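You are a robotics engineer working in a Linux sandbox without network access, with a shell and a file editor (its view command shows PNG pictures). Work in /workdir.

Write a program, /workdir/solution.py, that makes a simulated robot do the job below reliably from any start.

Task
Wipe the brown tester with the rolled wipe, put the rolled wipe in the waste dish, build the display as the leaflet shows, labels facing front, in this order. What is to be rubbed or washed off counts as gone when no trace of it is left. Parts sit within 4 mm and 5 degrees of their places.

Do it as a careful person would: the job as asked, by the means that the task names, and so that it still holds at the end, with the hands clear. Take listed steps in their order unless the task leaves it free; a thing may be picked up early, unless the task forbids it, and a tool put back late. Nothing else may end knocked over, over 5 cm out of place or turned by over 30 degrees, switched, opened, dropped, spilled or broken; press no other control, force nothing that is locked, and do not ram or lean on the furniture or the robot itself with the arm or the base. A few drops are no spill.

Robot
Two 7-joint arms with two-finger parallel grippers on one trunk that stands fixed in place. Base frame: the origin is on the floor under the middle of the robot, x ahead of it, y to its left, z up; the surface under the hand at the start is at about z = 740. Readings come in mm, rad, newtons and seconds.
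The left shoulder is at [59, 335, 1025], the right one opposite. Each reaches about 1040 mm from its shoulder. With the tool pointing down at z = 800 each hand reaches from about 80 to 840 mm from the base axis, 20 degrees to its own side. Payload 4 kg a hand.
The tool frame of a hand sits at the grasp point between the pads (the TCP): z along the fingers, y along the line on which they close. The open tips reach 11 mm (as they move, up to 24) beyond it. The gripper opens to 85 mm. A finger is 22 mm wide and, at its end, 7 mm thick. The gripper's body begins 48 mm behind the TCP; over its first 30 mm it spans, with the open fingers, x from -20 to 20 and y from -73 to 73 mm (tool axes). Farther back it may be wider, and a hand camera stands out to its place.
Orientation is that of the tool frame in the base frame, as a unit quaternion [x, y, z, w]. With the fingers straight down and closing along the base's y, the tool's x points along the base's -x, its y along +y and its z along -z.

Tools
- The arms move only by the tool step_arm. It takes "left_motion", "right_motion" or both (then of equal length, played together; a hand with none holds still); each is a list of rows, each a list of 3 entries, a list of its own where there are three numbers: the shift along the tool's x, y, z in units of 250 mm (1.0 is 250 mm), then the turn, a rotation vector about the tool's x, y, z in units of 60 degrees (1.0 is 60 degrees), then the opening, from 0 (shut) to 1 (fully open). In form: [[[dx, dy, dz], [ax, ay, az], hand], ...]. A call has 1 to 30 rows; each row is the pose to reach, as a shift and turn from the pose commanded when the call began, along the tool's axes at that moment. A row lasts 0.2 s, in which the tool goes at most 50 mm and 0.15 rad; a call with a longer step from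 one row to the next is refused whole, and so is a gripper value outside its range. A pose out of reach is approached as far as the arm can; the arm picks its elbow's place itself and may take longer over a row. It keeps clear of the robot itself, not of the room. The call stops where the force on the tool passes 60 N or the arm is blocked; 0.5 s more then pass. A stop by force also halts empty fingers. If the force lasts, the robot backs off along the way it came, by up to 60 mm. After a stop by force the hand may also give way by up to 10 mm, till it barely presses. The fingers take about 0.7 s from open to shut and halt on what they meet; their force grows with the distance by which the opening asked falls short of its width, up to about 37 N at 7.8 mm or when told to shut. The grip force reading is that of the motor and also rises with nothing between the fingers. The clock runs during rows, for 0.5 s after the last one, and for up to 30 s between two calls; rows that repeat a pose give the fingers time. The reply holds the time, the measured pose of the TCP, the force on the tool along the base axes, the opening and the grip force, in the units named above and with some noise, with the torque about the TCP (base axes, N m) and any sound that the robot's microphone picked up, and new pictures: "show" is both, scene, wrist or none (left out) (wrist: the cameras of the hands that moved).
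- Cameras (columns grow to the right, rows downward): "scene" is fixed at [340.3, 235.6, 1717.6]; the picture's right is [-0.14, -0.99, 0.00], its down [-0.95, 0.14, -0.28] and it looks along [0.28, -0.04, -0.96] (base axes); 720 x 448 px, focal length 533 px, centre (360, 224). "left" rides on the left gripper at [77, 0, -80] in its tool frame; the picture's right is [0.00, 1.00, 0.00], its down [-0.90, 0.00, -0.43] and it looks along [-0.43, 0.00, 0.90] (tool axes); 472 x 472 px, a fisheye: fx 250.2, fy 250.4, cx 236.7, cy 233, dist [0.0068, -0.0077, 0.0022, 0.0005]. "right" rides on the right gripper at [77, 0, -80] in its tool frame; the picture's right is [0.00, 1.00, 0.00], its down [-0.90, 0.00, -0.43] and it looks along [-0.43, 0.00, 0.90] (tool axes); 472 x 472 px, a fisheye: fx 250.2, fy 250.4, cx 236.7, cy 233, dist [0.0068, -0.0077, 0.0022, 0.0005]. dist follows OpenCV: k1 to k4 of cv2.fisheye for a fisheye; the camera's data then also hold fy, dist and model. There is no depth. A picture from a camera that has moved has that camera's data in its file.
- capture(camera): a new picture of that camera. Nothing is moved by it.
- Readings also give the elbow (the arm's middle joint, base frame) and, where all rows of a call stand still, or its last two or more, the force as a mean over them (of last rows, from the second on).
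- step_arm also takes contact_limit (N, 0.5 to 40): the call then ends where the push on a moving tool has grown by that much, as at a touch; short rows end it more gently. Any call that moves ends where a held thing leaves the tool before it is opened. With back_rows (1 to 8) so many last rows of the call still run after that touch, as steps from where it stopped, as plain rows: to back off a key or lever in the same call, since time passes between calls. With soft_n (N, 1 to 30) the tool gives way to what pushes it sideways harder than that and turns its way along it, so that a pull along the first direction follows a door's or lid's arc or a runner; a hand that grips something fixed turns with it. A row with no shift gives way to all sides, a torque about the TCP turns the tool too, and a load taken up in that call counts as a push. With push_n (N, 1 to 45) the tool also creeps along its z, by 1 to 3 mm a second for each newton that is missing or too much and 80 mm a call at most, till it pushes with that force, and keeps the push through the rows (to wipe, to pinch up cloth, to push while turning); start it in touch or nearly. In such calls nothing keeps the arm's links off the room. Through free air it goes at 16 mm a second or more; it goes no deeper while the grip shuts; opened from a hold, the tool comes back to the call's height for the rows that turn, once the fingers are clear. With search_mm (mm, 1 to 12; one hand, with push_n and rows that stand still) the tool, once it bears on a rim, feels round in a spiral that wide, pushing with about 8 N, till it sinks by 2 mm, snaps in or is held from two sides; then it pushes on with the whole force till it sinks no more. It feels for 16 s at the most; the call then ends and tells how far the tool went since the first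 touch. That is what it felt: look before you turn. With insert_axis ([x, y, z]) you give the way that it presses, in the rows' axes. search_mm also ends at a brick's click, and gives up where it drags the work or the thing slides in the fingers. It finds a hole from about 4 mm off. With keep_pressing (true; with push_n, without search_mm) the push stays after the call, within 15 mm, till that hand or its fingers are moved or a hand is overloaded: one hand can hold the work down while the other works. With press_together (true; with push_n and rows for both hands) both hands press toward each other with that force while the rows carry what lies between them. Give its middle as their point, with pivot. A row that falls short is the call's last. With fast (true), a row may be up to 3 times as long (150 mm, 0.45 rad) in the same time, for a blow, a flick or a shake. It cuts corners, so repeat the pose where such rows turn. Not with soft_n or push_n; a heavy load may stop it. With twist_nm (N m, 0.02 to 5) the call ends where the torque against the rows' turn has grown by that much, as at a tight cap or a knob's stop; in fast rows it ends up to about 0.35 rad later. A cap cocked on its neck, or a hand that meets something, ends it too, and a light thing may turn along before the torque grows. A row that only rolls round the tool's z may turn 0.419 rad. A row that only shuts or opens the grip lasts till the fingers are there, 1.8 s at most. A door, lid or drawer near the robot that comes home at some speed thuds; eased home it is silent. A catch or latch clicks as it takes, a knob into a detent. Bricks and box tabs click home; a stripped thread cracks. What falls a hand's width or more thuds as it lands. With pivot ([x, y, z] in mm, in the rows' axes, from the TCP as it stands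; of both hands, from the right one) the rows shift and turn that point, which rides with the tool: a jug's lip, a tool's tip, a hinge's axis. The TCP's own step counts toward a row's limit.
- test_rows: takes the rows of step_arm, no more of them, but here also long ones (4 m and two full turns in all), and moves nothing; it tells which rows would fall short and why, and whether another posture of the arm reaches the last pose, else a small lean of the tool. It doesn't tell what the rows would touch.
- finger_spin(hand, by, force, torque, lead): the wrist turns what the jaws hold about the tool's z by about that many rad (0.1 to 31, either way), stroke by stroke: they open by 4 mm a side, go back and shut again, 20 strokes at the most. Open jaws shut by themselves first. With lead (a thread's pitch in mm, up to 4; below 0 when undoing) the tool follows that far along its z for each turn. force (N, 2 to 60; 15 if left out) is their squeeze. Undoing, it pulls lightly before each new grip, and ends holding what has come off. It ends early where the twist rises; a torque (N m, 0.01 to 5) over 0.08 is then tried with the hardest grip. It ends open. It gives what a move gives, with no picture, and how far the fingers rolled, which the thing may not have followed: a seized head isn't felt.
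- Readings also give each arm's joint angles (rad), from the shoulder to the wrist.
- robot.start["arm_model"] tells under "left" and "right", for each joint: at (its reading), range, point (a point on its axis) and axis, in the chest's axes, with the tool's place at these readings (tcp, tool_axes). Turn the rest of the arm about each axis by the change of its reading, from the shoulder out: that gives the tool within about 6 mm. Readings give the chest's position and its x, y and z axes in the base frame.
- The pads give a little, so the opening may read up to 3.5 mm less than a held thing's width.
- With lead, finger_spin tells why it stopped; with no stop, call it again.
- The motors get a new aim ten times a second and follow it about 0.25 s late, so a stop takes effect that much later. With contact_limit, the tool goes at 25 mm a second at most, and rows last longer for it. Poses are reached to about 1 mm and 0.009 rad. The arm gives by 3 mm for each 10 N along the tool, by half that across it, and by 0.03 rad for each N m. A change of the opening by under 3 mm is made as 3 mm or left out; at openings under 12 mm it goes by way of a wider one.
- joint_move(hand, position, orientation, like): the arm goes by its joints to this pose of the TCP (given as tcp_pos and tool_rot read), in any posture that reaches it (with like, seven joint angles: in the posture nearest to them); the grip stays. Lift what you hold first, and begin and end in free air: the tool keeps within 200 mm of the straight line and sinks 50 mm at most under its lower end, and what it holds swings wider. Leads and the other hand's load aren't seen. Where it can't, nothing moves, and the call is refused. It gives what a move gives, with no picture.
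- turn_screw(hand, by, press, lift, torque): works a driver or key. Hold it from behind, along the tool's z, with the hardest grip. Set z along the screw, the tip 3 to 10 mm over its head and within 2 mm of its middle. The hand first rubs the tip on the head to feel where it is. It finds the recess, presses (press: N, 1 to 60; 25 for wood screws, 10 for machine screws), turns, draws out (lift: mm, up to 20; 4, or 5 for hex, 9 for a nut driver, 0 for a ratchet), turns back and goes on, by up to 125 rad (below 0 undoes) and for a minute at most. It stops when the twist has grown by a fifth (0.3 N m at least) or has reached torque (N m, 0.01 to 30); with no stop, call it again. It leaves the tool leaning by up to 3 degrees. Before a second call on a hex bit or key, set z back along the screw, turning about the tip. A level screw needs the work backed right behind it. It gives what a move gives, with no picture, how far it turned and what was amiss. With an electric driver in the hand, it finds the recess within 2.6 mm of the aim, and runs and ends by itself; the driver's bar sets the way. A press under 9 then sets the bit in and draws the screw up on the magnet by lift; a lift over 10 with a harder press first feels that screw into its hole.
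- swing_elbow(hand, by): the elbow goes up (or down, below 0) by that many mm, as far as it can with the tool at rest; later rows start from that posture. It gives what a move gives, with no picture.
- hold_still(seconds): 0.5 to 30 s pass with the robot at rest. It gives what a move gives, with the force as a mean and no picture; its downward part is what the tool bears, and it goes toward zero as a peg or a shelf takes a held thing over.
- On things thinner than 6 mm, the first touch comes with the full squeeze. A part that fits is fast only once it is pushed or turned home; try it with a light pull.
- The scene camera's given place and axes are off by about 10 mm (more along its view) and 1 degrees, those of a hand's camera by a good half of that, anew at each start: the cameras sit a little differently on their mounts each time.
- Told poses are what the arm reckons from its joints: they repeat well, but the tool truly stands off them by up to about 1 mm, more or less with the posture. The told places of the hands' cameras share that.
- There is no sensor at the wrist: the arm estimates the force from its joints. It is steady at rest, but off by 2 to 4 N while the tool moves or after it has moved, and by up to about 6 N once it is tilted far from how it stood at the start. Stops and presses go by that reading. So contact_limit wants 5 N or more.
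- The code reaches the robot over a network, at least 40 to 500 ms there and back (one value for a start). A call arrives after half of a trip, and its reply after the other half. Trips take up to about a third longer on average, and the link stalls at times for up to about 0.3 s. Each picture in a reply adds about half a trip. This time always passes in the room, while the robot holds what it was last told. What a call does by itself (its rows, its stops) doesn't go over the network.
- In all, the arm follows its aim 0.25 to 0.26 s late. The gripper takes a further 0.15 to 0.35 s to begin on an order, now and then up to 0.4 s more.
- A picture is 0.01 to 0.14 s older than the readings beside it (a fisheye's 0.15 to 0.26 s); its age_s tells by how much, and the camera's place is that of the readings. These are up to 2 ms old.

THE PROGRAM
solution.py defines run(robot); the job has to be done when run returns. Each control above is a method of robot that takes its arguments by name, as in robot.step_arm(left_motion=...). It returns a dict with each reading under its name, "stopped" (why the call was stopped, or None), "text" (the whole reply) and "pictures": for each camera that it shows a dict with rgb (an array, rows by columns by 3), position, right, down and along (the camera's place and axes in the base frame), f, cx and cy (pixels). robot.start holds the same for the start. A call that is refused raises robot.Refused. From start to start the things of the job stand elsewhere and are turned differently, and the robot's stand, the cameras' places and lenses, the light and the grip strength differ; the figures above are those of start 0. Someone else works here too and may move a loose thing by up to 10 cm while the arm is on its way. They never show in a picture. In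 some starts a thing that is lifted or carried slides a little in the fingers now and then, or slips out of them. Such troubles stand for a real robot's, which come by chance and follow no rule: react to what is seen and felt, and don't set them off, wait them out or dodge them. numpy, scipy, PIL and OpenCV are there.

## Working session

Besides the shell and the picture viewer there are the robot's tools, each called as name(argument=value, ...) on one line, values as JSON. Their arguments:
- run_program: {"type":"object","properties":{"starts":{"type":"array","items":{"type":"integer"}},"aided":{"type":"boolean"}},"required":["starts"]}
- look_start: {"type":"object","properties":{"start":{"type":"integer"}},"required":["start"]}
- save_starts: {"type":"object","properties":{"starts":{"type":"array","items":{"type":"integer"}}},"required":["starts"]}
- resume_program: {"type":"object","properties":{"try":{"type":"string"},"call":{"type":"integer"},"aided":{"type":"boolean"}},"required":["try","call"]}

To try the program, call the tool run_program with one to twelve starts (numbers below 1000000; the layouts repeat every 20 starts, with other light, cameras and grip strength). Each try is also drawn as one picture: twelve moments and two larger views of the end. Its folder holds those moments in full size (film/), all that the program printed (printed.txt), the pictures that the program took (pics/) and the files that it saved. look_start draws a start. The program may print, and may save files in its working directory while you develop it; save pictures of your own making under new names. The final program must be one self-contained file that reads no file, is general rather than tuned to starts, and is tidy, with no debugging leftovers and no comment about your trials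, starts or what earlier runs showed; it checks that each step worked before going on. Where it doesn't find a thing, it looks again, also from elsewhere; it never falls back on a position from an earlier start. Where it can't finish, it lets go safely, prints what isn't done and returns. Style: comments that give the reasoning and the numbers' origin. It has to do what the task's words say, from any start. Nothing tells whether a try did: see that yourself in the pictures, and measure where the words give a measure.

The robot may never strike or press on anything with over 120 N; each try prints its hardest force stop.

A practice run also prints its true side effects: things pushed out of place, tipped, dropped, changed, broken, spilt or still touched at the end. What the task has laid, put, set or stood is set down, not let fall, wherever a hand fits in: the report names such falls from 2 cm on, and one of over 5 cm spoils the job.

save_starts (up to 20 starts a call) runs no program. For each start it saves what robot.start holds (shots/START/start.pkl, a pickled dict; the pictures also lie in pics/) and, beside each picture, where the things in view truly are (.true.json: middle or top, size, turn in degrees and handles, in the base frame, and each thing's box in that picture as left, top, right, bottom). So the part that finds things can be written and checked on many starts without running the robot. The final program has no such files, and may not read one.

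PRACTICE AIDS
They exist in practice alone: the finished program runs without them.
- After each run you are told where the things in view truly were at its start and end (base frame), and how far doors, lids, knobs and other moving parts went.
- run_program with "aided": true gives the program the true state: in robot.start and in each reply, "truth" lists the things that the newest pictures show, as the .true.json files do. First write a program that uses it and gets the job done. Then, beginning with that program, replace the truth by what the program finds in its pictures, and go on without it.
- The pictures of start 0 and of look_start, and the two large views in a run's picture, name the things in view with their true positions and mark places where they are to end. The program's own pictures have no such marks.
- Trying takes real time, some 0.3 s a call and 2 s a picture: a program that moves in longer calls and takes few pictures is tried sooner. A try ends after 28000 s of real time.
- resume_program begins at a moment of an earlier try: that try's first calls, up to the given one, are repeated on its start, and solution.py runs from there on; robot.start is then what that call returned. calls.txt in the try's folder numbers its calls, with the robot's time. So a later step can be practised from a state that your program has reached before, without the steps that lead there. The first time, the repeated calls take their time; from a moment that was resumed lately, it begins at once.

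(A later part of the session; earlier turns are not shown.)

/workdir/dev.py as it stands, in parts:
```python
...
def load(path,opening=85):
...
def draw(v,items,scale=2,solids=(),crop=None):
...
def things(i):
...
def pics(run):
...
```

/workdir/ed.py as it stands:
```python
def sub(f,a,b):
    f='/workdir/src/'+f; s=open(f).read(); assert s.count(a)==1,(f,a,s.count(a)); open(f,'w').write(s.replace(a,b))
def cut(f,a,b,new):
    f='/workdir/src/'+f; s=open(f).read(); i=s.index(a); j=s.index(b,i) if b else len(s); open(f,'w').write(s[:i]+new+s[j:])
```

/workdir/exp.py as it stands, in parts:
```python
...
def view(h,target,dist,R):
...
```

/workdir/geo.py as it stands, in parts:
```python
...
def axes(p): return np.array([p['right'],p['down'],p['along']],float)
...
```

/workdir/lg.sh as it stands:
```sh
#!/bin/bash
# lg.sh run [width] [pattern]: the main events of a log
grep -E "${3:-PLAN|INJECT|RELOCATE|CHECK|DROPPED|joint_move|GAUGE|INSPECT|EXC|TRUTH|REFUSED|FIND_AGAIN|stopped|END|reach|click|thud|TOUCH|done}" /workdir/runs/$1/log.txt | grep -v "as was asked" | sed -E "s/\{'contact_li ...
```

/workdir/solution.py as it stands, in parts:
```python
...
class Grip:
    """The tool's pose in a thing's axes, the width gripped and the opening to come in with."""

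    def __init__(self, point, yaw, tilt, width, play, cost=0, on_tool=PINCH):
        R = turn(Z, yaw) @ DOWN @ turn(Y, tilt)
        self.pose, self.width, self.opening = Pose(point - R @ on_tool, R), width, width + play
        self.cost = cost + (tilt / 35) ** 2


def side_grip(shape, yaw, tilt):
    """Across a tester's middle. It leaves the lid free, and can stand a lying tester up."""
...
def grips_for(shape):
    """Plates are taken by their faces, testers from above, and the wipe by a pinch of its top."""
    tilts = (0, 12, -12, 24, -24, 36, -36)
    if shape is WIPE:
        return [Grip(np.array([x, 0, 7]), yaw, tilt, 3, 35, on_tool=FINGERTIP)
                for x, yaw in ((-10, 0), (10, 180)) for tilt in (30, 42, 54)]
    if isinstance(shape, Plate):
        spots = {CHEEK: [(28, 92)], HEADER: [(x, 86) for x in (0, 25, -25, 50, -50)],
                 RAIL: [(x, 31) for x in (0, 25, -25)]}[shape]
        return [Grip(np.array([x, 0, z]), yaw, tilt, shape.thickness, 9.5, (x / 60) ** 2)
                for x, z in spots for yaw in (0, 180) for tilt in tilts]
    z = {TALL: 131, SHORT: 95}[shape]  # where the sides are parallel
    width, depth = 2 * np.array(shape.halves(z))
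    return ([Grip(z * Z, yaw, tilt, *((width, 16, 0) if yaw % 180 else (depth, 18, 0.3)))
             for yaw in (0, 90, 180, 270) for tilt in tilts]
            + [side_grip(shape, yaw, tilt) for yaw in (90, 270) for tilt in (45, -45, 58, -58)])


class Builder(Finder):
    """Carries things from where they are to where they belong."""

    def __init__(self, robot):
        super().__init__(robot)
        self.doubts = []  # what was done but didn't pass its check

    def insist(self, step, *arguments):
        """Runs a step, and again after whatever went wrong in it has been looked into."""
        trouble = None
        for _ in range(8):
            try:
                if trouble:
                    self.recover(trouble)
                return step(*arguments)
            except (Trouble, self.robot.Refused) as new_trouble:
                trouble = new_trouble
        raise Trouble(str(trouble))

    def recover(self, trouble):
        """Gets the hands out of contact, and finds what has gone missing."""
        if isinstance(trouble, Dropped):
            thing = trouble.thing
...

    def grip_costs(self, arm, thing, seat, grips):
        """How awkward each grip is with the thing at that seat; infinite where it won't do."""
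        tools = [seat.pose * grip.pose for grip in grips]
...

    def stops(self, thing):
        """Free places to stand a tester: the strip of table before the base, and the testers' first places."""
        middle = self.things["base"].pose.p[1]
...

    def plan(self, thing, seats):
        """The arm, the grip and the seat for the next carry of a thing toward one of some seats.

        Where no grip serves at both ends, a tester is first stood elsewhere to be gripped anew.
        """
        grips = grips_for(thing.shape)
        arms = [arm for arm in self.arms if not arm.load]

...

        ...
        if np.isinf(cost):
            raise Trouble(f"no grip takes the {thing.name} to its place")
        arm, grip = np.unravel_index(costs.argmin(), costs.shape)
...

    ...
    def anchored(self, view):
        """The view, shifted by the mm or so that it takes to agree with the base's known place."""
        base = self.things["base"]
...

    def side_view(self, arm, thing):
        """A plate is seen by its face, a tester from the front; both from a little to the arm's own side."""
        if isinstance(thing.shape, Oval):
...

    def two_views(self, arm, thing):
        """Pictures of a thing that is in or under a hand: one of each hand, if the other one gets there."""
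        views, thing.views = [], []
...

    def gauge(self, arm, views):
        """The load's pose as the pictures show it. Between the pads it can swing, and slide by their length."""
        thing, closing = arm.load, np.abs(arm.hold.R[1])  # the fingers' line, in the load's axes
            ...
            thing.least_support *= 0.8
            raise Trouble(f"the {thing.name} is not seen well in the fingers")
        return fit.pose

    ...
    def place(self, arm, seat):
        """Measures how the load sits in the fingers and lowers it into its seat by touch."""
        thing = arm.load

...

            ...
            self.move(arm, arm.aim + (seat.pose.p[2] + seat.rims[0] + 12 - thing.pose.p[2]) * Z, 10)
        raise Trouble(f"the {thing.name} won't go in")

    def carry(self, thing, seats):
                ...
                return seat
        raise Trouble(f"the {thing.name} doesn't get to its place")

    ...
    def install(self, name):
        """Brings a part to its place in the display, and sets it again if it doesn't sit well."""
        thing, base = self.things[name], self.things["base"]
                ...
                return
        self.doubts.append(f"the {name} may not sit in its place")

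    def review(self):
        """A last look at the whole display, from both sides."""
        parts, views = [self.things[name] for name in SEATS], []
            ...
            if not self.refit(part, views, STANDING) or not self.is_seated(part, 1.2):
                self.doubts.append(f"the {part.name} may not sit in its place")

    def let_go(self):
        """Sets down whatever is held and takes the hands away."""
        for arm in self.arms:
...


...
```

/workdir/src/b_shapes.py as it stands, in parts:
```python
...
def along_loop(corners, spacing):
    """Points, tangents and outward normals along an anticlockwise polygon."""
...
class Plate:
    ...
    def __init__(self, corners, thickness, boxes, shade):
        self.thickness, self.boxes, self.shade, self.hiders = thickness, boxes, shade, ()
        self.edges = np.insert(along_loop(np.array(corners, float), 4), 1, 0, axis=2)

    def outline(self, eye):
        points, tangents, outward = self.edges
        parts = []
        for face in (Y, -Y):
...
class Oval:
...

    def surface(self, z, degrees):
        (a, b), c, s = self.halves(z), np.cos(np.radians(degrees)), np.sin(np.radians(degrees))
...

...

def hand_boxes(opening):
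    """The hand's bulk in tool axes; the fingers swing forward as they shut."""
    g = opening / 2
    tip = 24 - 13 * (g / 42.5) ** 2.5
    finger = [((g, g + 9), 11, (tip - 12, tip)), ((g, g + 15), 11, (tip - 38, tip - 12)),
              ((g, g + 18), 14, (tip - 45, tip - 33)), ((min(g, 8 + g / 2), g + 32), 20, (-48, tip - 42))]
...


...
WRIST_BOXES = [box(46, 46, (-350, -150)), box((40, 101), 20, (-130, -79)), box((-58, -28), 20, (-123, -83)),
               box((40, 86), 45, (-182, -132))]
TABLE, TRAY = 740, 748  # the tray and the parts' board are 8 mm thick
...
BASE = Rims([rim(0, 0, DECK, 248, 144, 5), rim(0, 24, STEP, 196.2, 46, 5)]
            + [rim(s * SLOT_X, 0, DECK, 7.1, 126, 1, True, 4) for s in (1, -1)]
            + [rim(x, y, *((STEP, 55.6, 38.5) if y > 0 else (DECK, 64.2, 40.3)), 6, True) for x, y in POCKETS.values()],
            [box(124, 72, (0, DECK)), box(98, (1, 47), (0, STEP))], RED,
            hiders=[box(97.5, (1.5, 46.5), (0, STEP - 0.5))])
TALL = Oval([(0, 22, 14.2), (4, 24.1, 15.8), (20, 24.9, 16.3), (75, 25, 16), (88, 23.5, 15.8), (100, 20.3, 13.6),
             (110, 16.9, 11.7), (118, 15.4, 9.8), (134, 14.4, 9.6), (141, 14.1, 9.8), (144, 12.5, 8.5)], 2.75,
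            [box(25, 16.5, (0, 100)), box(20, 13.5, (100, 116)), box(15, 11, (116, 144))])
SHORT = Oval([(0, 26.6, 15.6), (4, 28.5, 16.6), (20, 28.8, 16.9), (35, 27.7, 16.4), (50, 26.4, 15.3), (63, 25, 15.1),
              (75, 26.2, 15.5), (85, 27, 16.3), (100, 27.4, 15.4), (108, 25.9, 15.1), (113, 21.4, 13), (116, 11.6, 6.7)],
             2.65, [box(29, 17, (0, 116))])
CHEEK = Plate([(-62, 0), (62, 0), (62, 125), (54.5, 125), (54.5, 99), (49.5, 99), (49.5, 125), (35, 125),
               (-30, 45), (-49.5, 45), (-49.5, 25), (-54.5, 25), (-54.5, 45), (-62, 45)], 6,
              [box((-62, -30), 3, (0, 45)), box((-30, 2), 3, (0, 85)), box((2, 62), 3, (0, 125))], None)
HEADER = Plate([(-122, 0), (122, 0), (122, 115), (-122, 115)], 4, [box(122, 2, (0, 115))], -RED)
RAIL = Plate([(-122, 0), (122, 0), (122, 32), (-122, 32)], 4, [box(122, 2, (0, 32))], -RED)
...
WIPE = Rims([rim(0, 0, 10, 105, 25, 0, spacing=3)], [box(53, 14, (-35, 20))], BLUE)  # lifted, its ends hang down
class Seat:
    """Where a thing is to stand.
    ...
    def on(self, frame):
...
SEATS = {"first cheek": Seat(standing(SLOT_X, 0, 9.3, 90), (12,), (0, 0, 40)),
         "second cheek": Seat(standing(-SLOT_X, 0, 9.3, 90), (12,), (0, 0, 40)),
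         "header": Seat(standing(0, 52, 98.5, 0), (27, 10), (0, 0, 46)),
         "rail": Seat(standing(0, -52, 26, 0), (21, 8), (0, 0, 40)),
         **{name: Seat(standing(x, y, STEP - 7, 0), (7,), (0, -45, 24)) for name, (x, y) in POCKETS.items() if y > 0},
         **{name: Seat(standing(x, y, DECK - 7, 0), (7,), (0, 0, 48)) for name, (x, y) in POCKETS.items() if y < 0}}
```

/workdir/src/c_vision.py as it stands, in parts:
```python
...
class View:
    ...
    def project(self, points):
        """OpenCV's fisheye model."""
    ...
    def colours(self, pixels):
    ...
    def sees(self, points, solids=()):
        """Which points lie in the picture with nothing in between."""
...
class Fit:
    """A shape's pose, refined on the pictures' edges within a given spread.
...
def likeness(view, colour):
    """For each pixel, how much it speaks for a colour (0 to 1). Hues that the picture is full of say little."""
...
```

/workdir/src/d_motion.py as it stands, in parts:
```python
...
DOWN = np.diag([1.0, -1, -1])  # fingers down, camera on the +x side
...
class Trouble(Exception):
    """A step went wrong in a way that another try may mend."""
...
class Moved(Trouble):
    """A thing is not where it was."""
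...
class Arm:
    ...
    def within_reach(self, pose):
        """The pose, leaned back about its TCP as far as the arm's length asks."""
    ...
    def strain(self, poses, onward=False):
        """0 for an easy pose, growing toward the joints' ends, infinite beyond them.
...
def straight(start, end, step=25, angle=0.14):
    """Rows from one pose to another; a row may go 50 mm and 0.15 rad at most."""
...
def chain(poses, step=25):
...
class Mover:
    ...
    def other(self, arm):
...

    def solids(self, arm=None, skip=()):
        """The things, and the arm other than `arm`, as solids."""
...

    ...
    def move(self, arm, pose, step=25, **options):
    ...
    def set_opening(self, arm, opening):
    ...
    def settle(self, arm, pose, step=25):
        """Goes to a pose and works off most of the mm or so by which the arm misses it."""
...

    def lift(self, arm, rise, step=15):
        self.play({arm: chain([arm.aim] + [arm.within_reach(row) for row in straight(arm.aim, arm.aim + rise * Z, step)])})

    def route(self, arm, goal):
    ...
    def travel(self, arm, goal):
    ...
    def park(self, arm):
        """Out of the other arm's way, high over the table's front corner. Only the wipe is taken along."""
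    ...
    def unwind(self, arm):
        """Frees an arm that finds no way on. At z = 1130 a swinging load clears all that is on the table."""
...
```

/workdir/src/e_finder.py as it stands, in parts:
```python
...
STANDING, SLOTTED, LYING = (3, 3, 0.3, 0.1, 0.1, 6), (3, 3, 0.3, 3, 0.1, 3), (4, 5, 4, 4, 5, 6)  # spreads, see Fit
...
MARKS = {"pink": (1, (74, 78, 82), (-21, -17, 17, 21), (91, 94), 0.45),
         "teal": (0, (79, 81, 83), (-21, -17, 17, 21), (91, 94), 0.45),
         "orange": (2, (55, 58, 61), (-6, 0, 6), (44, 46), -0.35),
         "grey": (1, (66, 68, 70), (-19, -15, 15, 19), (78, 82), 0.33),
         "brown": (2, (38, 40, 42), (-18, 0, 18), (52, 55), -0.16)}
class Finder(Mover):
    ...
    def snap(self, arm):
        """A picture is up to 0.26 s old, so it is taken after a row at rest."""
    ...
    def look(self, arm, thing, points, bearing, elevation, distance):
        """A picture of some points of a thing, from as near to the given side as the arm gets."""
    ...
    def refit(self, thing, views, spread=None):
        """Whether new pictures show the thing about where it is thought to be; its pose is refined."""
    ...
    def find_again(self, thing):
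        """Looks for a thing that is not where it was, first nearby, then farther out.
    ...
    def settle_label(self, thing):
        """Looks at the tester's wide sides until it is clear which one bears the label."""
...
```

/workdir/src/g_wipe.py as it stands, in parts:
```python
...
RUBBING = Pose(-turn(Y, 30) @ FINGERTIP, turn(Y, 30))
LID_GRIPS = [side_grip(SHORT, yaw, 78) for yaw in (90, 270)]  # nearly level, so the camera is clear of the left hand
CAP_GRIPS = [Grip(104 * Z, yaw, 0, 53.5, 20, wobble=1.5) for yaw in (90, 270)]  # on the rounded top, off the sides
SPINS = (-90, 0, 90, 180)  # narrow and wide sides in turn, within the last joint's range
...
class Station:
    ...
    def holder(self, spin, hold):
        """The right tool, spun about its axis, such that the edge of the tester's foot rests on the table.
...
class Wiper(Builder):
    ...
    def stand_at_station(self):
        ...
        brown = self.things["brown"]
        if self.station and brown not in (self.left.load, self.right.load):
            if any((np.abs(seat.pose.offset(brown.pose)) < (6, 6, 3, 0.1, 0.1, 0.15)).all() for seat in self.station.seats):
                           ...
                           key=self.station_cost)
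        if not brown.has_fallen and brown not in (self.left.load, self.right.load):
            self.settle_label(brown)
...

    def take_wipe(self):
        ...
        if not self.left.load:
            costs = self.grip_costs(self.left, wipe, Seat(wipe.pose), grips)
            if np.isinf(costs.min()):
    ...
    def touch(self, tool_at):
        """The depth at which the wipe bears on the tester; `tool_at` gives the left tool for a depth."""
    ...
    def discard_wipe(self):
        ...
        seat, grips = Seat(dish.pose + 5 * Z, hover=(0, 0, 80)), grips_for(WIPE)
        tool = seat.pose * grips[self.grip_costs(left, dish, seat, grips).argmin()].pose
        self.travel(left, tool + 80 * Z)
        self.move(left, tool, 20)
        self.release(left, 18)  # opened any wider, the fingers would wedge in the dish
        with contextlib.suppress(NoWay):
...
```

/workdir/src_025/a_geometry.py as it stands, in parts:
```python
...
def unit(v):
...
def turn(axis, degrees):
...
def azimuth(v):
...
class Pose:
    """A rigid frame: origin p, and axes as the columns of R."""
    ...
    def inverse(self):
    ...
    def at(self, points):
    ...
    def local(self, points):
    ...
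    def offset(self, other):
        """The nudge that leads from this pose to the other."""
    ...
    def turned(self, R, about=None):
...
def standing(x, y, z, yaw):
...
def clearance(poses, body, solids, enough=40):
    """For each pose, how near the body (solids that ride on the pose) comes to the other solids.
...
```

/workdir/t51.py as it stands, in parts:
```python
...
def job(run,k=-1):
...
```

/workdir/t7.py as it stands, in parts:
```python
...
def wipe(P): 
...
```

```bash
cd /workdir; cat > src/f_job.py <<'E'


# ---------------------------------------------------------------------------
# Grips.
# ---------------------------------------------------------------------------

PINCH = np.array([0, 0, 12.0])  # the middle of the pads, in tool axes
FINGERTIP = np.array([-11, 0, 24.0])  # the corner of the shut fingers that faces away from the camera


def tool_axes(yaw, tilt):
    """Fingers down, then tilted about the line on which they close."""
    return turn(Z, yaw) @ DOWN @ turn(Y, tilt)


class Grip:
    """The tool's pose in a thing's axes, the width gripped and the opening to come in with.

    The hand comes from the thing's top or, `end_on`, along its own fingers.
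    `wobble` is how far the thing can tip toward a finger.
    """

    def __init__(self, point, R, width, play, cost=0, on_tool=PINCH, end_on=False, wobble=0.3):
        self.pose, self.width, self.opening = Pose(point - R @ on_tool, R), width, width + play
        self.cost, self.back, self.wobble = cost, -R[:, 2] if end_on else Z, wobble
        self.boxes = hand_boxes(self.opening) + WRIST_BOXES

    def backed(self, distance):
        return self.pose + distance * self.back


def grips_for(shape):
    """Plates are taken by their faces, testers from above, and the wipe by a pinch of its top."""
    tilts = (0, 12, -12, 24, -24, 36, -36)
    if shape is WIPE:
        return [Grip(np.array([x, 0, 7]), tool_axes(yaw, tilt), 3, 35, (tilt / 35) ** 2, FINGERTIP)
                for x, yaw in ((-10, 0), (10, 180)) for tilt in (30, 42, 54)]
    if isinstance(shape, Plate):
        spots = {CHEEK: [(28, 92)], HEADER: [(x, 86) for x in (0, 25, -25, 50, -50)],
                 RAIL: [(x, 31) for x in (0, 25, -25)]}[shape]
        return [Grip(np.array([x, 0, z]), tool_axes(yaw, tilt), shape.thickness, 9.5, (x / 60) ** 2 + (tilt / 35) ** 2)
                for x, z in spots for yaw in (0, 180) for tilt in tilts]
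    z = {TALL: 131, SHORT: 95}[shape]  # where the sides are parallel
    grips = [Grip(z * Z, tool_axes(yaw, tilt), shape.width(z, yaw), play, cost + (tilt / 35) ** 2)
             for yaw, play, cost in ((0, 18, 0.3), (90, 16, 0), (180, 18, 0.3), (270, 16, 0)) for tilt in tilts]
    # Aslant across its middle, a lying tester can be stood up by one hand.
    return grips + [Grip(68 * Z, tool_axes(yaw, tilt), shape.width(72, yaw), 20, (tilt / 35) ** 2, end_on=True)
                    for yaw in (90, 270) for tilt in (45, -45, 58, -58)]


def loose_grips(shape):
    """Grips from all sides, for a thing that has fallen or is passed from hand to hand."""
    if isinstance(shape, Oval):
        return [Grip(z * Z, tool_axes(yaw, side * tilt), shape.width(z, yaw), play, end_on=True,
                     cost=((z - 55) / 50) ** 2 + 2 * np.sin(np.radians(2 * yaw)) ** 2 + 20 / play)
                for z in (30, 50, 70, shape.height - 15) for yaw in np.arange(0, 360, 22.5)
                for side in (1, -1) for tilt in (50, 70, 90, 110, 130) for play in (20, 8)]
    grips, middle = [], shape.face.mean(0)
    for point, tilt in itertools.product(shape.face[::5], range(0, 360, 30)):
        pair = [Grip(point, tool_axes(yaw, sign * tilt), shape.thickness, 14, np.linalg.norm(point - middle) / 60,
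                     end_on=True) for yaw, sign in ((0, 1), (180, -1))]
        if clearance([pair[0].pose], [(Pose(), pair[0].boxes)], [(Pose(), shape.boxes)])[0] > 5:
            grips += pair
    # Lying flat, a plate is taken from edge to edge where it is narrow, with the fingertips as deep as it is thick.
    width, places = {CHEEK: (45, (-40,)), RAIL: (32, (0, 35, -35, 70, -70)), HEADER: (0, ())}[shape]
    for x, side, yaw, tilt, spare in itertools.product(places, (90, -90), (0, 180), (0, 20, -20), (0.3, 1.5)):
        grips.append(Grip(np.array([x, 0, width / 2]), turn(X, side) @ tool_axes(yaw, tilt), width, 12,
                          abs(x) / 70 + abs(tilt) / 20 + spare, end_on=True, wobble=2,
                          on_tool=np.array([0, 0, finger_length(width) + 11 * np.tan(np.radians(abs(tilt)))
                                            + spare - shape.thickness / 2])))
    return grips


def fit_beside(grips, others):
    """What it costs to take a thing by each grip with other hands on it. Hands meet best at a right angle."""
    hands = [(other.pose, other.boxes) for other in others]
    costs = np.zeros(len(grips))
    for k, grip in enumerate(grips):
        angles = np.degrees([np.arccos(np.clip(grip.pose.R[:, 2] @ other.pose.R[:, 2], -1, 1)) for other in others])
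        gap = clearance([grip.pose, grip.backed(30), grip.backed(60)], [(Pose(), grip.boxes)], hands, 20).min()
        costs[k] = (((angles - 90) / 40) ** 2).sum() + 3 * (1 - gap / 20) ** 2 if gap > 5 else np.inf
    return costs


# ---------------------------------------------------------------------------
# Picking and placing.
# ---------------------------------------------------------------------------

EDGE_ON = (0.3, 2, 0.3, 2, 0.1, 2)  # seen from the hand above it, a plate shows only how it stands sideways
STRIP_X = 510  # between the table's edge and the base


class Builder(Finder):
    """Carries things from where they are to where they belong."""

    def __init__(self, robot):
        super().__init__(robot)
        self.doubts = []  # what was done but didn't pass its check
        self.failed = []  # tool poses at which a pick went wrong

    def insist(self, step, *arguments):
        """Runs a step, and again after whatever went wrong in it has been looked into."""
        trouble = None
        for _ in range(8):
            try:
                if trouble:
                    self.recover(trouble)
                return step(*arguments)
            except (Trouble, self.robot.Refused) as new_trouble:
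                trouble = new_trouble
        raise Trouble(str(trouble))

    def recover(self, trouble):
        """Gets the hands out of contact, and finds what has gone missing."""
        if isinstance(trouble, Dropped):
            thing = trouble.thing
            thing.pose, thing.views = standing(*thing.pose.p[:2], TRAY, thing.pose.yaw), []
        for arm in self.arms:
            gaps = self.gaps(arm, [arm.aim, arm.aim + 40 * Z])
            emptied = not arm.load and arm.gap < 5
            if emptied or gaps[0] < min(gaps[1], 12):
                self.lift(arm, 40)
            if emptied:  # only now, or the opening fingers would push what lies under them
                self.set_opening(arm, 30)
        if isinstance(trouble, NoWay):
            self.unwind(trouble.arm)
        if isinstance(trouble, Moved) and not self.holder(trouble.thing):
            self.find_again(trouble.thing)

    def grip_costs(self, arm, thing, seat, grips):
        """How awkward each grip is with the thing at that seat; infinite where it won't do."""
        tools = [seat.pose * grip.pose for grip in grips]
        costs = np.maximum(arm.strain(tools), arm.strain([tool + seat.hover for tool in tools]))
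        costs += [grip.cost / 2 if tool.R[2, 2] < -0.4 else np.inf for grip, tool in zip(grips, tools)]
        solids = [(Pose(), self.room), *self.solids(skip=[thing, arm.load, self.other(arm).load])]
        for k in np.isfinite(costs).nonzero()[0]:
            gap = clearance([tools[k], seat.pose * grips[k].backed(25)], [(Pose(), grips[k].boxes)], solids, 14).min()
            costs[k] += 3 * (1 - gap / 14) ** 2 if gap > 1.5 else np.inf
        return costs

    def pick_costs(self, arm, thing, grips):
        """The same where the thing now is, with a surcharge on grips like those that have failed."""
        costs = self.grip_costs(arm, thing, Seat(thing.pose), grips)
        for tool in self.failed:
            offsets = np.array([tool.offset(thing.pose * grip.pose) for grip in grips]) / np.repeat((15, 0.3), 3)
            costs += 2 * np.exp(-(offsets ** 2).sum(1))
        return costs

    def stops(self, thing):
        """Free places to stand a tester: the strip of table before the base, and the testers' first places."""
        if not isinstance(thing.shape, Oval):
            return []
        middle = self.things["base"].pose.p[1]
        points = [(STRIP_X, middle + shift, TABLE) for shift in (0, 70, -70)] + self.homes
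        poses = [standing(*point, yaw) for point in points for yaw in range(0, 360, 30)]
        gaps = clearance(poses, [(Pose(), thing.shape.boxes)], self.solids(skip=[thing]))
        return [Seat(pose) for pose, gap in zip(poses, gaps) if gap > 10]

    def plan(self, thing, seats):
        """The arm, the grip and the seat for the next carry of a thing toward one of some seats.

        Where no grip serves at both ends, a tester is first stood elsewhere to be gripped
        anew. Failing that, the thing is taken any way, to be handed over; then there is no seat.
        """
        grips, arms = grips_for(thing.shape), [arm for arm in self.arms if not arm.load]

        def costs_at(seat):
            return np.array([self.grip_costs(arm, thing, seat, grips) for arm in arms])

        here, there = np.array([self.pick_costs(arm, thing, grips) for arm in arms]), list(map(costs_at, seats))
        options = [((here + costs).min() + np.linalg.norm(seat.pose.p - thing.pose.p) / 500, here + costs, grips, seat)
                   for costs, seat in zip(there, seats)]
        if min(option[0] for option in options) > 4 and np.isfinite(here).any():
            for stop in self.stops(thing):
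                between = costs_at(stop)
                cost = (here + between).min() + (between + np.min(there, 0)).min() + 3
                options.append((cost, here + between, grips, stop))
        if min(option[0] for option in options) > (7 if thing.has_fallen else 12) and len(arms) == 2:
            loose = loose_grips(thing.shape)
            costs = np.array([self.pick_costs(arm, thing, loose) for arm in arms])
            options.append((costs.min() + 6, costs, loose, None))
        cost, costs, grips, seat = min(options, key=lambda option: option[0])
        if np.isinf(cost):
            raise Trouble(f"no grip takes the {thing.name} to its place")
        arm, grip = np.unravel_index(costs.argmin(), costs.shape)
        return arms[arm], grips[grip], seat

    def sighted(self, arm, thing):
        """Whether the arm's own camera finds the thing before its fingers."""
        slotted = isinstance(thing.shape, Plate) and thing.spread is SLOTTED
        if slotted:
            thing.views = []  # it may rock in its holder
        return self.refit(thing, [self.snap(arm)], EDGE_ON if slotted else None)

    def grasp(self, arm, thing, grip):
        """Looks from 60 mm off and again before the fingers shut, in case the thing was moved."""
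        arm.opening, start = grip.opening, arm.within_reach(thing.pose * grip.backed(60))
        self.travel(arm, start)
        if (self.sighted(arm, thing) and not self.move(arm, thing.pose * grip.pose, 20, contact_limit=12)
                and self.sighted(arm, thing)):
            self.settle(arm, thing.pose * grip.pose)
            self.set_opening(arm, 0)
            if max(grip.width - 4.5, grip.width / 2) < arm.gap < grip.width + 3:  # the pads give by up to 3.5 mm
                arm.load, arm.hold, arm.grip = thing, grip.pose.inverse(), grip
                return
            self.set_opening(arm, grip.opening)
        self.move(arm, start, 15)
        raise Moved(thing)

    def pick(self, arm, thing, grip, rise=45):
        self.park(self.other(arm))
        self.failed.append(thing.pose * grip.pose)
        self.grasp(arm, thing, grip)
        self.failed.pop()
        way = Z if thing.has_fallen else thing.pose.R[:, 2]  # a plate leans in its holder
        self.move(arm, arm.within_reach(arm.aim + rise * way), rise / 3.5)

    def release(self, arm, opening=None):
        way, arm.load = arm.load.pose.R @ arm.grip.back if arm.grip.back is not Z else Z, None
        self.set_opening(arm, opening or arm.grip.opening)
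        self.lift(arm, 60, way=way)

    def meeting(self, giver, grip):
        """Where to hold a load for the other hand's grip, and its cost: the hands form a V over the table."""
        taker, held = self.other(giver), giver.hold.inverse()
        a, b = held.R[:, 2], grip.pose.R[:, 2]
        down, across = unit(a + b), unit(b - a) * giver.side
        level = np.array([np.cross(down, across), across, -down])
        turns = [turn(Z, yaw) @ turn(Y, pitch) @ turn(X, roll) @ level for yaw, pitch, roll in
                 itertools.product(range(-40, 41, 20), (0, -25, -50), (0, 20, -20))]
        points = itertools.product((520, 580), (-60, 60, 180), (920, 980, 1040))
        poses = [Pose(point - R @ (held.p + grip.pose.p) / 2, R) for point in points for R in turns]
        costs = np.array([(pose.p[2] - TABLE) / 300 for pose in poses])
        for arm, tool in ((giver, held), (taker, grip.pose), (taker, grip.backed(60))):
            costs += arm.strain([pose * tool for pose in poses])
        body = [(Pose(), giver.load.shape.boxes), (held, giver.grip.boxes), (grip.backed(30), grip.boxes)]
        gaps = clearance(poses, body, [(Pose(), self.room), *self.solids(skip=[giver.load])], 50)
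        costs += np.where(gaps > 25, 1 - gaps / 50, np.inf)
        return costs.min(), poses[costs.argmin()]

    def hand_over(self, giver, seats):
        """Passes a load to the other hand: to a grip that serves, or else to one that leaves room for such a grip."""
        thing, taker = giver.load, self.other(giver)
        grips = grips_for(thing.shape)
        serving = {arm: np.min([self.grip_costs(arm, thing, seat, grips) for seat in seats], 0) for arm in self.arms}
        costs = serving[taker] + fit_beside(grips, [giver.grip])
        if np.isinf(costs.min()):
            grips, last = loose_grips(thing.shape), grips[serving[giver].argmin()]
            costs = fit_beside(grips, [giver.grip, last]) + [grip.cost + 9 * (grip.wobble > 1) for grip in grips]
        choices = [(*self.meeting(giver, grips[k]), k) for k in np.argsort(costs)[:12]]
        cost, pose, k = min(choices, key=lambda choice: choice[0] + costs[choice[2]])
        if taker.load or np.isinf(cost + costs[k]):
            raise Trouble(f"the {thing.name} can't be handed over")
        self.travel(giver, pose * giver.hold.inverse())
        thing.spread = LYING
        self.measure_hold(giver)
        self.grasp(taker, thing, grips[k])
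        self.release(giver)
        self.park(giver)

    def anchored(self, view):
        """The view, shifted by the mm or so that it takes to agree with the base's known place."""
        base = self.things["base"]
        fit = Fit(BASE, base.pose, [view], (2, 2, 1, 0.2, 0.2, 0.2), self.solids(skip=[base]))
        if fit.count > 80 and fit.support > 0.32:
            view.told = base.pose * fit.pose.inverse() * view.told
        elif fit.count > 200 and fit.support < base.least_support:
            raise Moved(base)
        return view

    def side_view(self, arm, thing):
        """A plate is seen by its face, a tester from the front; both from a little to the arm's own side."""
        if isinstance(thing.shape, Oval):
            points = thing.shape.skin[::6, ::12].reshape(-1, 3)
            return self.look(arm, thing, thing.pose.at(points), 180 - 45 * arm.side, 30, 270)
        normal = thing.pose.R[:, 1] * -np.sign(thing.pose.R[:, 1] @ (1, -arm.side, 0))
        swing, elevation = (20, 35) if thing.shape is CHEEK else (-20, 22)
        points = thing.shape.edges[0]
        return self.look(arm, thing, thing.pose.at(points), azimuth(normal) + swing * arm.side, elevation, 260)

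    def two_views(self, arm, thing):
        """Pictures of a thing that is in or under a hand: one of each hand, if the other one gets there."""
        views, thing.views = [], []
        with contextlib.suppress(NoWay):
            views.append(self.side_view(self.other(arm), thing))
        return [self.anchored(view) for view in [*views, self.snap(arm)]]

    def gauge(self, arm, views):
        """The load's pose as the pictures show it. Between the pads it can swing, and slide by their length."""
        thing, wobble, closing = arm.load, arm.grip.wobble, np.abs(arm.hold.R[1])  # the fingers' line, in its axes
        # A plate lies flat against the pads, so its yaw is the tool's; a tester can roll between them.
        turning = wobble, wobble, 2.5 if isinstance(thing.shape, Oval) else 0.04
        spread = *(4 - 3.3 * closing), *(turning + 4 * closing)
        solids, pinch, fits = self.solids(skip=[thing]), arm.pose.at(PINCH), []
        for slide, swing in itertools.product(range(-7, 29, 7), range(-12, 13, 6)):
            guess = (thing.pose + -slide * Z).turned(turn(arm.pose.R[:, 1], swing), pinch)
            fit = Fit(thing.shape, guess, views, spread, solids, pivot=guess.local(pinch))
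            fits.append((fit.support - 0.004 * (abs(slide) + abs(swing)), fit))  # in doubt it has stayed put
        _, fit = max(fits, key=lambda entry: entry[0])
        if fit.support < thing.least_support or fit.count < 20:
            thing.least_support *= 0.8
            raise Trouble(f"the {thing.name} is not seen well in the fingers")
        return fit.pose

    def measure_hold(self, arm):
        views = self.two_views(arm, arm.load)
        arm.load.pose, arm.load.views = self.gauge(arm, views), views
        arm.hold = arm.pose.inverse() * arm.load.pose

    def place(self, arm, seat):
        """Measures how the load sits in the fingers and lowers it into its seat by touch."""
        thing = arm.load

        def tool(*shift):
            return seat.pose * Pose(shift) * arm.hold.inverse()

        for x, y in ((0, 0), (0, 0), (1, 0.5), (-1, -0.5), (-1, 0.5), (1, -0.5), (2, 0), (-2, 0), (0, 1.5), (0, -1.5)):
            self.travel(arm, arm.within_reach(tool(0, 0, 0) + seat.hover))
            self.measure_hold(arm)
            for rim, below in zip(seat.rims, (*seat.rims[1:], -12)):
                self.settle(arm, tool(x, y, rim + 4), 10)
                if self.move(arm, tool(x, y, below + 4), 8, contact_limit=8):
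                    break
            if thing.shape in (HEADER, RAIL):
                self.measure_hold(arm)  # caught at one end, it swings in the fingers without being felt
            if thing.pose.p[2] < seat.pose.p[2] + 3.5 and thing.pose.tilt < 4:
                thing.spread = SLOTTED if isinstance(thing.shape, Plate) else STANDING
                return self.release(arm)
            self.move(arm, arm.aim + (seat.pose.p[2] + seat.rims[0] + 12 - thing.pose.p[2]) * Z, 10)
        raise Trouble(f"the {thing.name} won't go in")

    def seat_for(self, arm, seats):
        """The best seat for a load as it is held, or else a stop, or else none."""
        for choices in (seats, self.stops(arm.load)):
            costs = [self.grip_costs(arm, arm.load, seat, [arm.grip])[0] for seat in choices]
            if np.isfinite(costs).any():
                return choices[np.argmin(costs)]

    def carry(self, thing, seats):
        """Brings a thing to one of some seats. It is looked at once it stands."""
        for _ in range(6):
            arm = self.holder(thing)
            if arm:
                seat = self.seat_for(arm, seats)
            else:
                arm, grip, seat = self.plan(thing, seats)
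                self.pick(arm, thing, grip)
            if not seat:
                self.hand_over(arm, seats + self.stops(thing))
                continue
            self.place(arm, seat)
            lean = 0.2 if thing.shape is RAIL else 3  # too low for its lean to show; the notches keep it upright
            if not self.refit(thing, self.two_views(arm, thing), (3, 3, 3, lean, 3, 3) if seat.rims[0] else STANDING):
                raise Moved(thing)
            if seat in seats:
                return
        raise Trouble(f"the {thing.name} doesn't get to its place")

    def is_seated(self, thing, mm=4, degrees=5):
        goal, middle = self.things["base"].pose * SEATS[thing.name].pose, np.mean(thing.shape.boxes, (0, 1))
        return (np.linalg.norm(thing.pose.at(middle) - goal.at(middle)) < mm
                and np.degrees(np.linalg.norm(goal.offset(thing.pose)[3:])) < degrees)

    def install(self, name):
        """Brings a part to its place in the display, and sets it again if it doesn't sit well."""
        thing, base = self.things[name], self.things["base"]
        for earlier in itertools.takewhile(name.__ne__, SEATS):
            if self.things[earlier].has_fallen and not self.holder(thing):
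                self.install(earlier)
        # The pictures tell a place to about 1 mm and 1.5 degrees, so at first less is allowed than the task does.
        for limits in ((3.4, 3.2), (4, 4), (4, 5)):
            if name in MARKS and not thing.facing and (thing.has_fallen or self.holder(thing)):
                self.carry(thing, self.stops(thing))
            if name in MARKS and not self.holder(thing):
                self.settle_label(thing)
            self.carry(thing, [SEATS[name].on(base.pose)])
            base.least_support = 0  # from now on the parts hide and shade too much of it to tell that it has moved
            if self.is_seated(thing, *limits):
                return
        self.doubts.append(f"the {name} may not sit in its place")

    def review(self):
        """A last look at the whole display, from both sides."""
        parts, views = [self.things[name] for name in SEATS], []
        points = np.array([part.pose.at(np.mean(part.shape.boxes, (0, 1))) for part in parts])
        for arm in self.arms:
            self.park(self.other(arm))
            views += [self.anchored(self.look(arm, None, points, 180 - swing * arm.side, elevation, 300))
                      for swing, elevation in ((50, 35), (15, 50))]
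        for part in parts:
            part.views = []
            if not self.refit(part, views, STANDING) or not self.is_seated(part):
                self.doubts.append(f"the {part.name} may not sit in its place")

    def let_go(self):
        """Sets down whatever is held and takes the hands away."""
        for arm in self.arms:
            with contextlib.suppress(Trouble, self.robot.Refused):
                if arm.load and self.stops(arm.load):
                    self.carry(arm.load, self.stops(arm.load))
            with contextlib.suppress(Trouble, self.robot.Refused):
                if arm.load:
                    self.move(arm, arm.aim + (TABLE - arm.load.pose.p[2]) * Z, contact_limit=8)
                    self.release(arm)
        for arm in self.arms:
            with contextlib.suppress(Trouble, self.robot.Refused):
                self.park(arm)
E
python3 - <<'E'
from ed import *
sub('b_shapes.py','''    def surface(self, z, degrees):''','''    def width(self, z, yaw):
        """At height z, between two fingers that close along y turned by yaw."""
        return 2 * (self.surface(z, np.arange(0, 360, 5)) @ turn(Z, yaw)[:, 1]).max()

    def surface(self, z, degrees):''')
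sub('b_shapes.py','''def hand_boxes(opening):
    """The hand's bulk in tool axes; the fingers swing forward as they shut."""
    g = opening / 2
    tip = 24 - 13 * (g / 42.5) ** 2.5
''','''def finger_length(opening):
    """How far the tips reach beyond the TCP; the fingers swing forward as they shut."""
    return 24 - 13 * (opening / 85) ** 2.5


def hand_boxes(opening):
    """The hand's bulk in tool axes."""
    g, tip = opening / 2, finger_length(opening)
''')
sub('b_shapes.py','''        self.edges = np.insert(along_loop(np.array(corners, float), 4), 1, 0, axis=2)
''','''        self.edges = np.insert(along_loop(np.array(corners, float), 4), 1, 0, axis=2)
        # Points all over its face, at least 7 mm from the edge.
        grid = np.mgrid[-120:121:12, :1, 8:125:8].reshape(3, -1).T.astype(float)
        self.face = grid[[cv2.pointPolygonTest(np.float32(corners), (x, z), True) > 7 for x, _, z in grid]]
''')
sub('d_motion.py','''    def lift(self, arm, rise, step=15):
        self.play({arm: chain([arm.aim] + [arm.within_reach(row) for row in straight(arm.aim, arm.aim + rise * Z, step)])})
''','''    def lift(self, arm, rise, way=Z):
        rows = straight(arm.aim, arm.aim + rise * way, 15)
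        self.play({arm: chain([arm.aim, *map(arm.within_reach, rows)])})
''')
sub('d_motion.py','''    def solids(self, arm=None, skip=()):''','''    def holder(self, thing):
        return next((arm for arm in self.arms if arm.load is thing), None)

    def solids(self, arm=None, skip=()):''')
sub('g_wipe.py','''LID_GRIPS = [side_grip(SHORT, yaw, 78) for yaw in (90, 270)]  # nearly level, so the camera is clear of the left hand
CAP_GRIPS = [Grip(104 * Z, yaw, 0, 53.5, 20, wobble=1.5) for yaw in (90, 270)]  # on the rounded top, off the sides''','''# For the lid the tester is held across its middle, nearly level so that the camera is clear of
# the left hand. For the sides it is held by its rounded top.
LID_GRIPS = [Grip(68 * Z, tool_axes(yaw, 78), SHORT.width(72, yaw), 20) for yaw in (90, 270)]
CAP_GRIPS = [Grip(104 * Z, tool_axes(yaw, 0), 53.5, 20, wobble=1.5) for yaw in (90, 270)]''')
sub('g_wipe.py','''if self.station and brown not in (self.left.load, self.right.load):''','''if self.station and not self.holder(brown):''')
sub('g_wipe.py','''if not brown.has_fallen and brown not in (self.left.load, self.right.load):''','''if not brown.has_fallen and not self.holder(brown):''')
sub('g_wipe.py','''costs = self.grip_costs(self.left, wipe, Seat(wipe.pose), grips)''','''costs = self.pick_costs(self.left, wipe, grips)''')
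E
grep -n "release" src/g_wipe.py; sed -n 1,12p src/z_debug.py | cut -c1-80 >/dev/null
```

```text
128:        self.release(self.right)
230:        self.release(left, 18)  # opened any wider, the fingers would wedge in the dish
```

```bash
cd /workdir; python3 - <<'E'
from ed import *
sub('f_job.py','''        way, arm.load = arm.load.pose.R @ arm.grip.back if arm.grip.back is not Z else Z, None
        self.set_opening(arm, opening or arm.grip.opening)
        self.lift(arm, 60, way=way)
''','''        way, arm.load = arm.load.pose.R @ arm.grip.back, None
        self.set_opening(arm, opening or arm.grip.opening)
        self.lift(arm, 60, way)
''')
sub('f_job.py','''        self.travel(giver, pose * giver.hold.inverse())
''','''        self.park(taker)
        self.travel(giver, pose * giver.hold.inverse())
''')
sub('f_job.py','''        for earlier in itertools.takewhile(name.__ne__, SEATS):
            if self.things[earlier].has_fallen and not self.holder(thing):
''','''        for earlier in list(SEATS)[:list(SEATS).index(name)]:
            if self.things[earlier].has_fallen and not self.holder(thing):  # upset by a part that fell
''')
sub('g_wipe.py','''        tool = seat.pose * grips[self.grip_costs(left, dish, seat, grips).argmin()].pose
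        self.travel(left, tool + 80 * Z)
        self.move(left, tool, 20)
''','''        grip = grips[self.grip_costs(left, dish, seat, grips).argmin()]
        self.travel(left, seat.pose * grip.backed(80))
        self.move(left, seat.pose * grip.pose, 20)
        left.hold, wipe.pose = grip.pose.inverse(), seat.pose
''')
E
for r in 61 66; do ./lg.sh 025_start$r 150 "DROPPED|RELOCATE|FIND_AGAIN" | head -4;  done; python3 - <<'E'
from dev import *
ims=[]
for r in('025_start61','025_start66'):
    V=pics(r); k=[v.k for v in V if 'look_around' in v.tag][:3]; print(k); ims+=[draw(V[i],[],scale=1) for i in k]
cv2.imwrite('v/a.png',np.vstack([np.hstack(ims[:3]),np.hstack(ims[3:])]))
E
```

```text
#52 DROPPED first cheek carry/place/travel/play [array([586.1, 293.8, 977.4]), array([ 450.2, -520.1, 1010.3])]
#59 RELOCATE first cheek 115 False (563.7 310.0 748.0 y-35.6 t0.0)
#72 RELOCATE first cheek 200 False (563.7 310.0 748.0 y-35.6 t0.0)
#85 RELOCATE first cheek 330 False (563.7 310.0 748.0 y-35.6 t0.0)
#72 DROPPED second cheek carry/place/travel/play [array([653.1, 129. , 893. ]), array([ 451. , -520.5, 1010.7])]
#80 RELOCATE second cheek 115 False (624.7 129.3 748.0 y-0.1 t0.0)
#92 RELOCATE second cheek 200 False (624.7 129.3 748.0 y-0.1 t0.0)
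#105 RELOCATE second cheek 330 False (624.7 129.3 748.0 y-0.1 t0.0)
[20, 21, 22]
[26, 27, 28]
```

View /workdir/v/a.png

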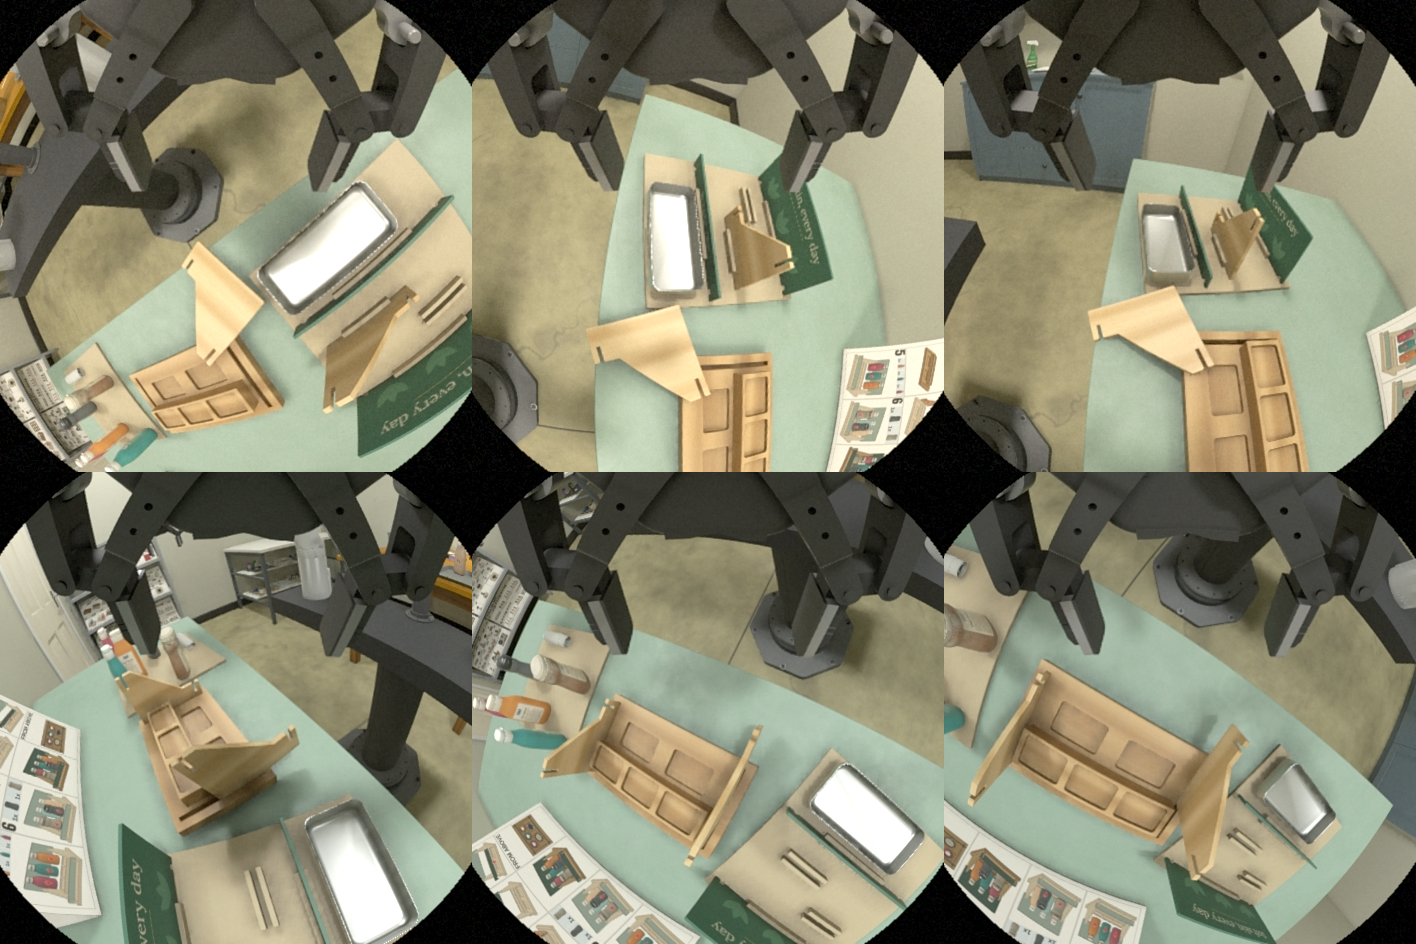

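```bash
cd /workdir; cat > t57.py <<'E'
from t51 import *
def face_colour(j,thing,views):
    P=thing.pose.at(thing.shape.face); so=j.solids(skip=[thing])
    return np.median(np.concatenate([v.colours(v.project(P))[v.sees(P,so)] for v in views]),0)+1
def blank(view,image,solids):
    for pose,boxes in solids:
        for low,high in boxes:
            grid=np.stack(np.meshgrid(*np.linspace(low,high,5).T),-1).reshape(-1,3)
            cv2.fillConvexPoly(image,cv2.convexHull(view.project(pose.at(grid)).astype(np.int32)),0)
    return image
def case(run,name):
    V=pics(run); ks=[v.k for v in V if 'look_around' in v.tag][:3]; j0,_=job(run,18)
    col=face_colour(j0,j0.things[name],V[9:18]); j,_=job(run,ks[0]); return j,[V[k] for k in ks],col
if __name__=='__main__':
  rows=[]
  for run,name in (('025_start61','first cheek'),('025_start66','second cheek')):
    j,vs,col=case(run,name); print(col); th=j.things[name]
    rows.append(np.hstack([(blank(v,likeness(v,col),j.solids(skip=[th]))*255).astype(np.uint8)[::-1,::-1] for v in vs]))
  cv2.imwrite('v/a.png',cv2.resize(np.vstack(rows),None,fx=.7,fy=.7))
E
python3 t57.py
```

```text
[125.22  97.39  56.68]
[84.38 69.8  41.46]
```

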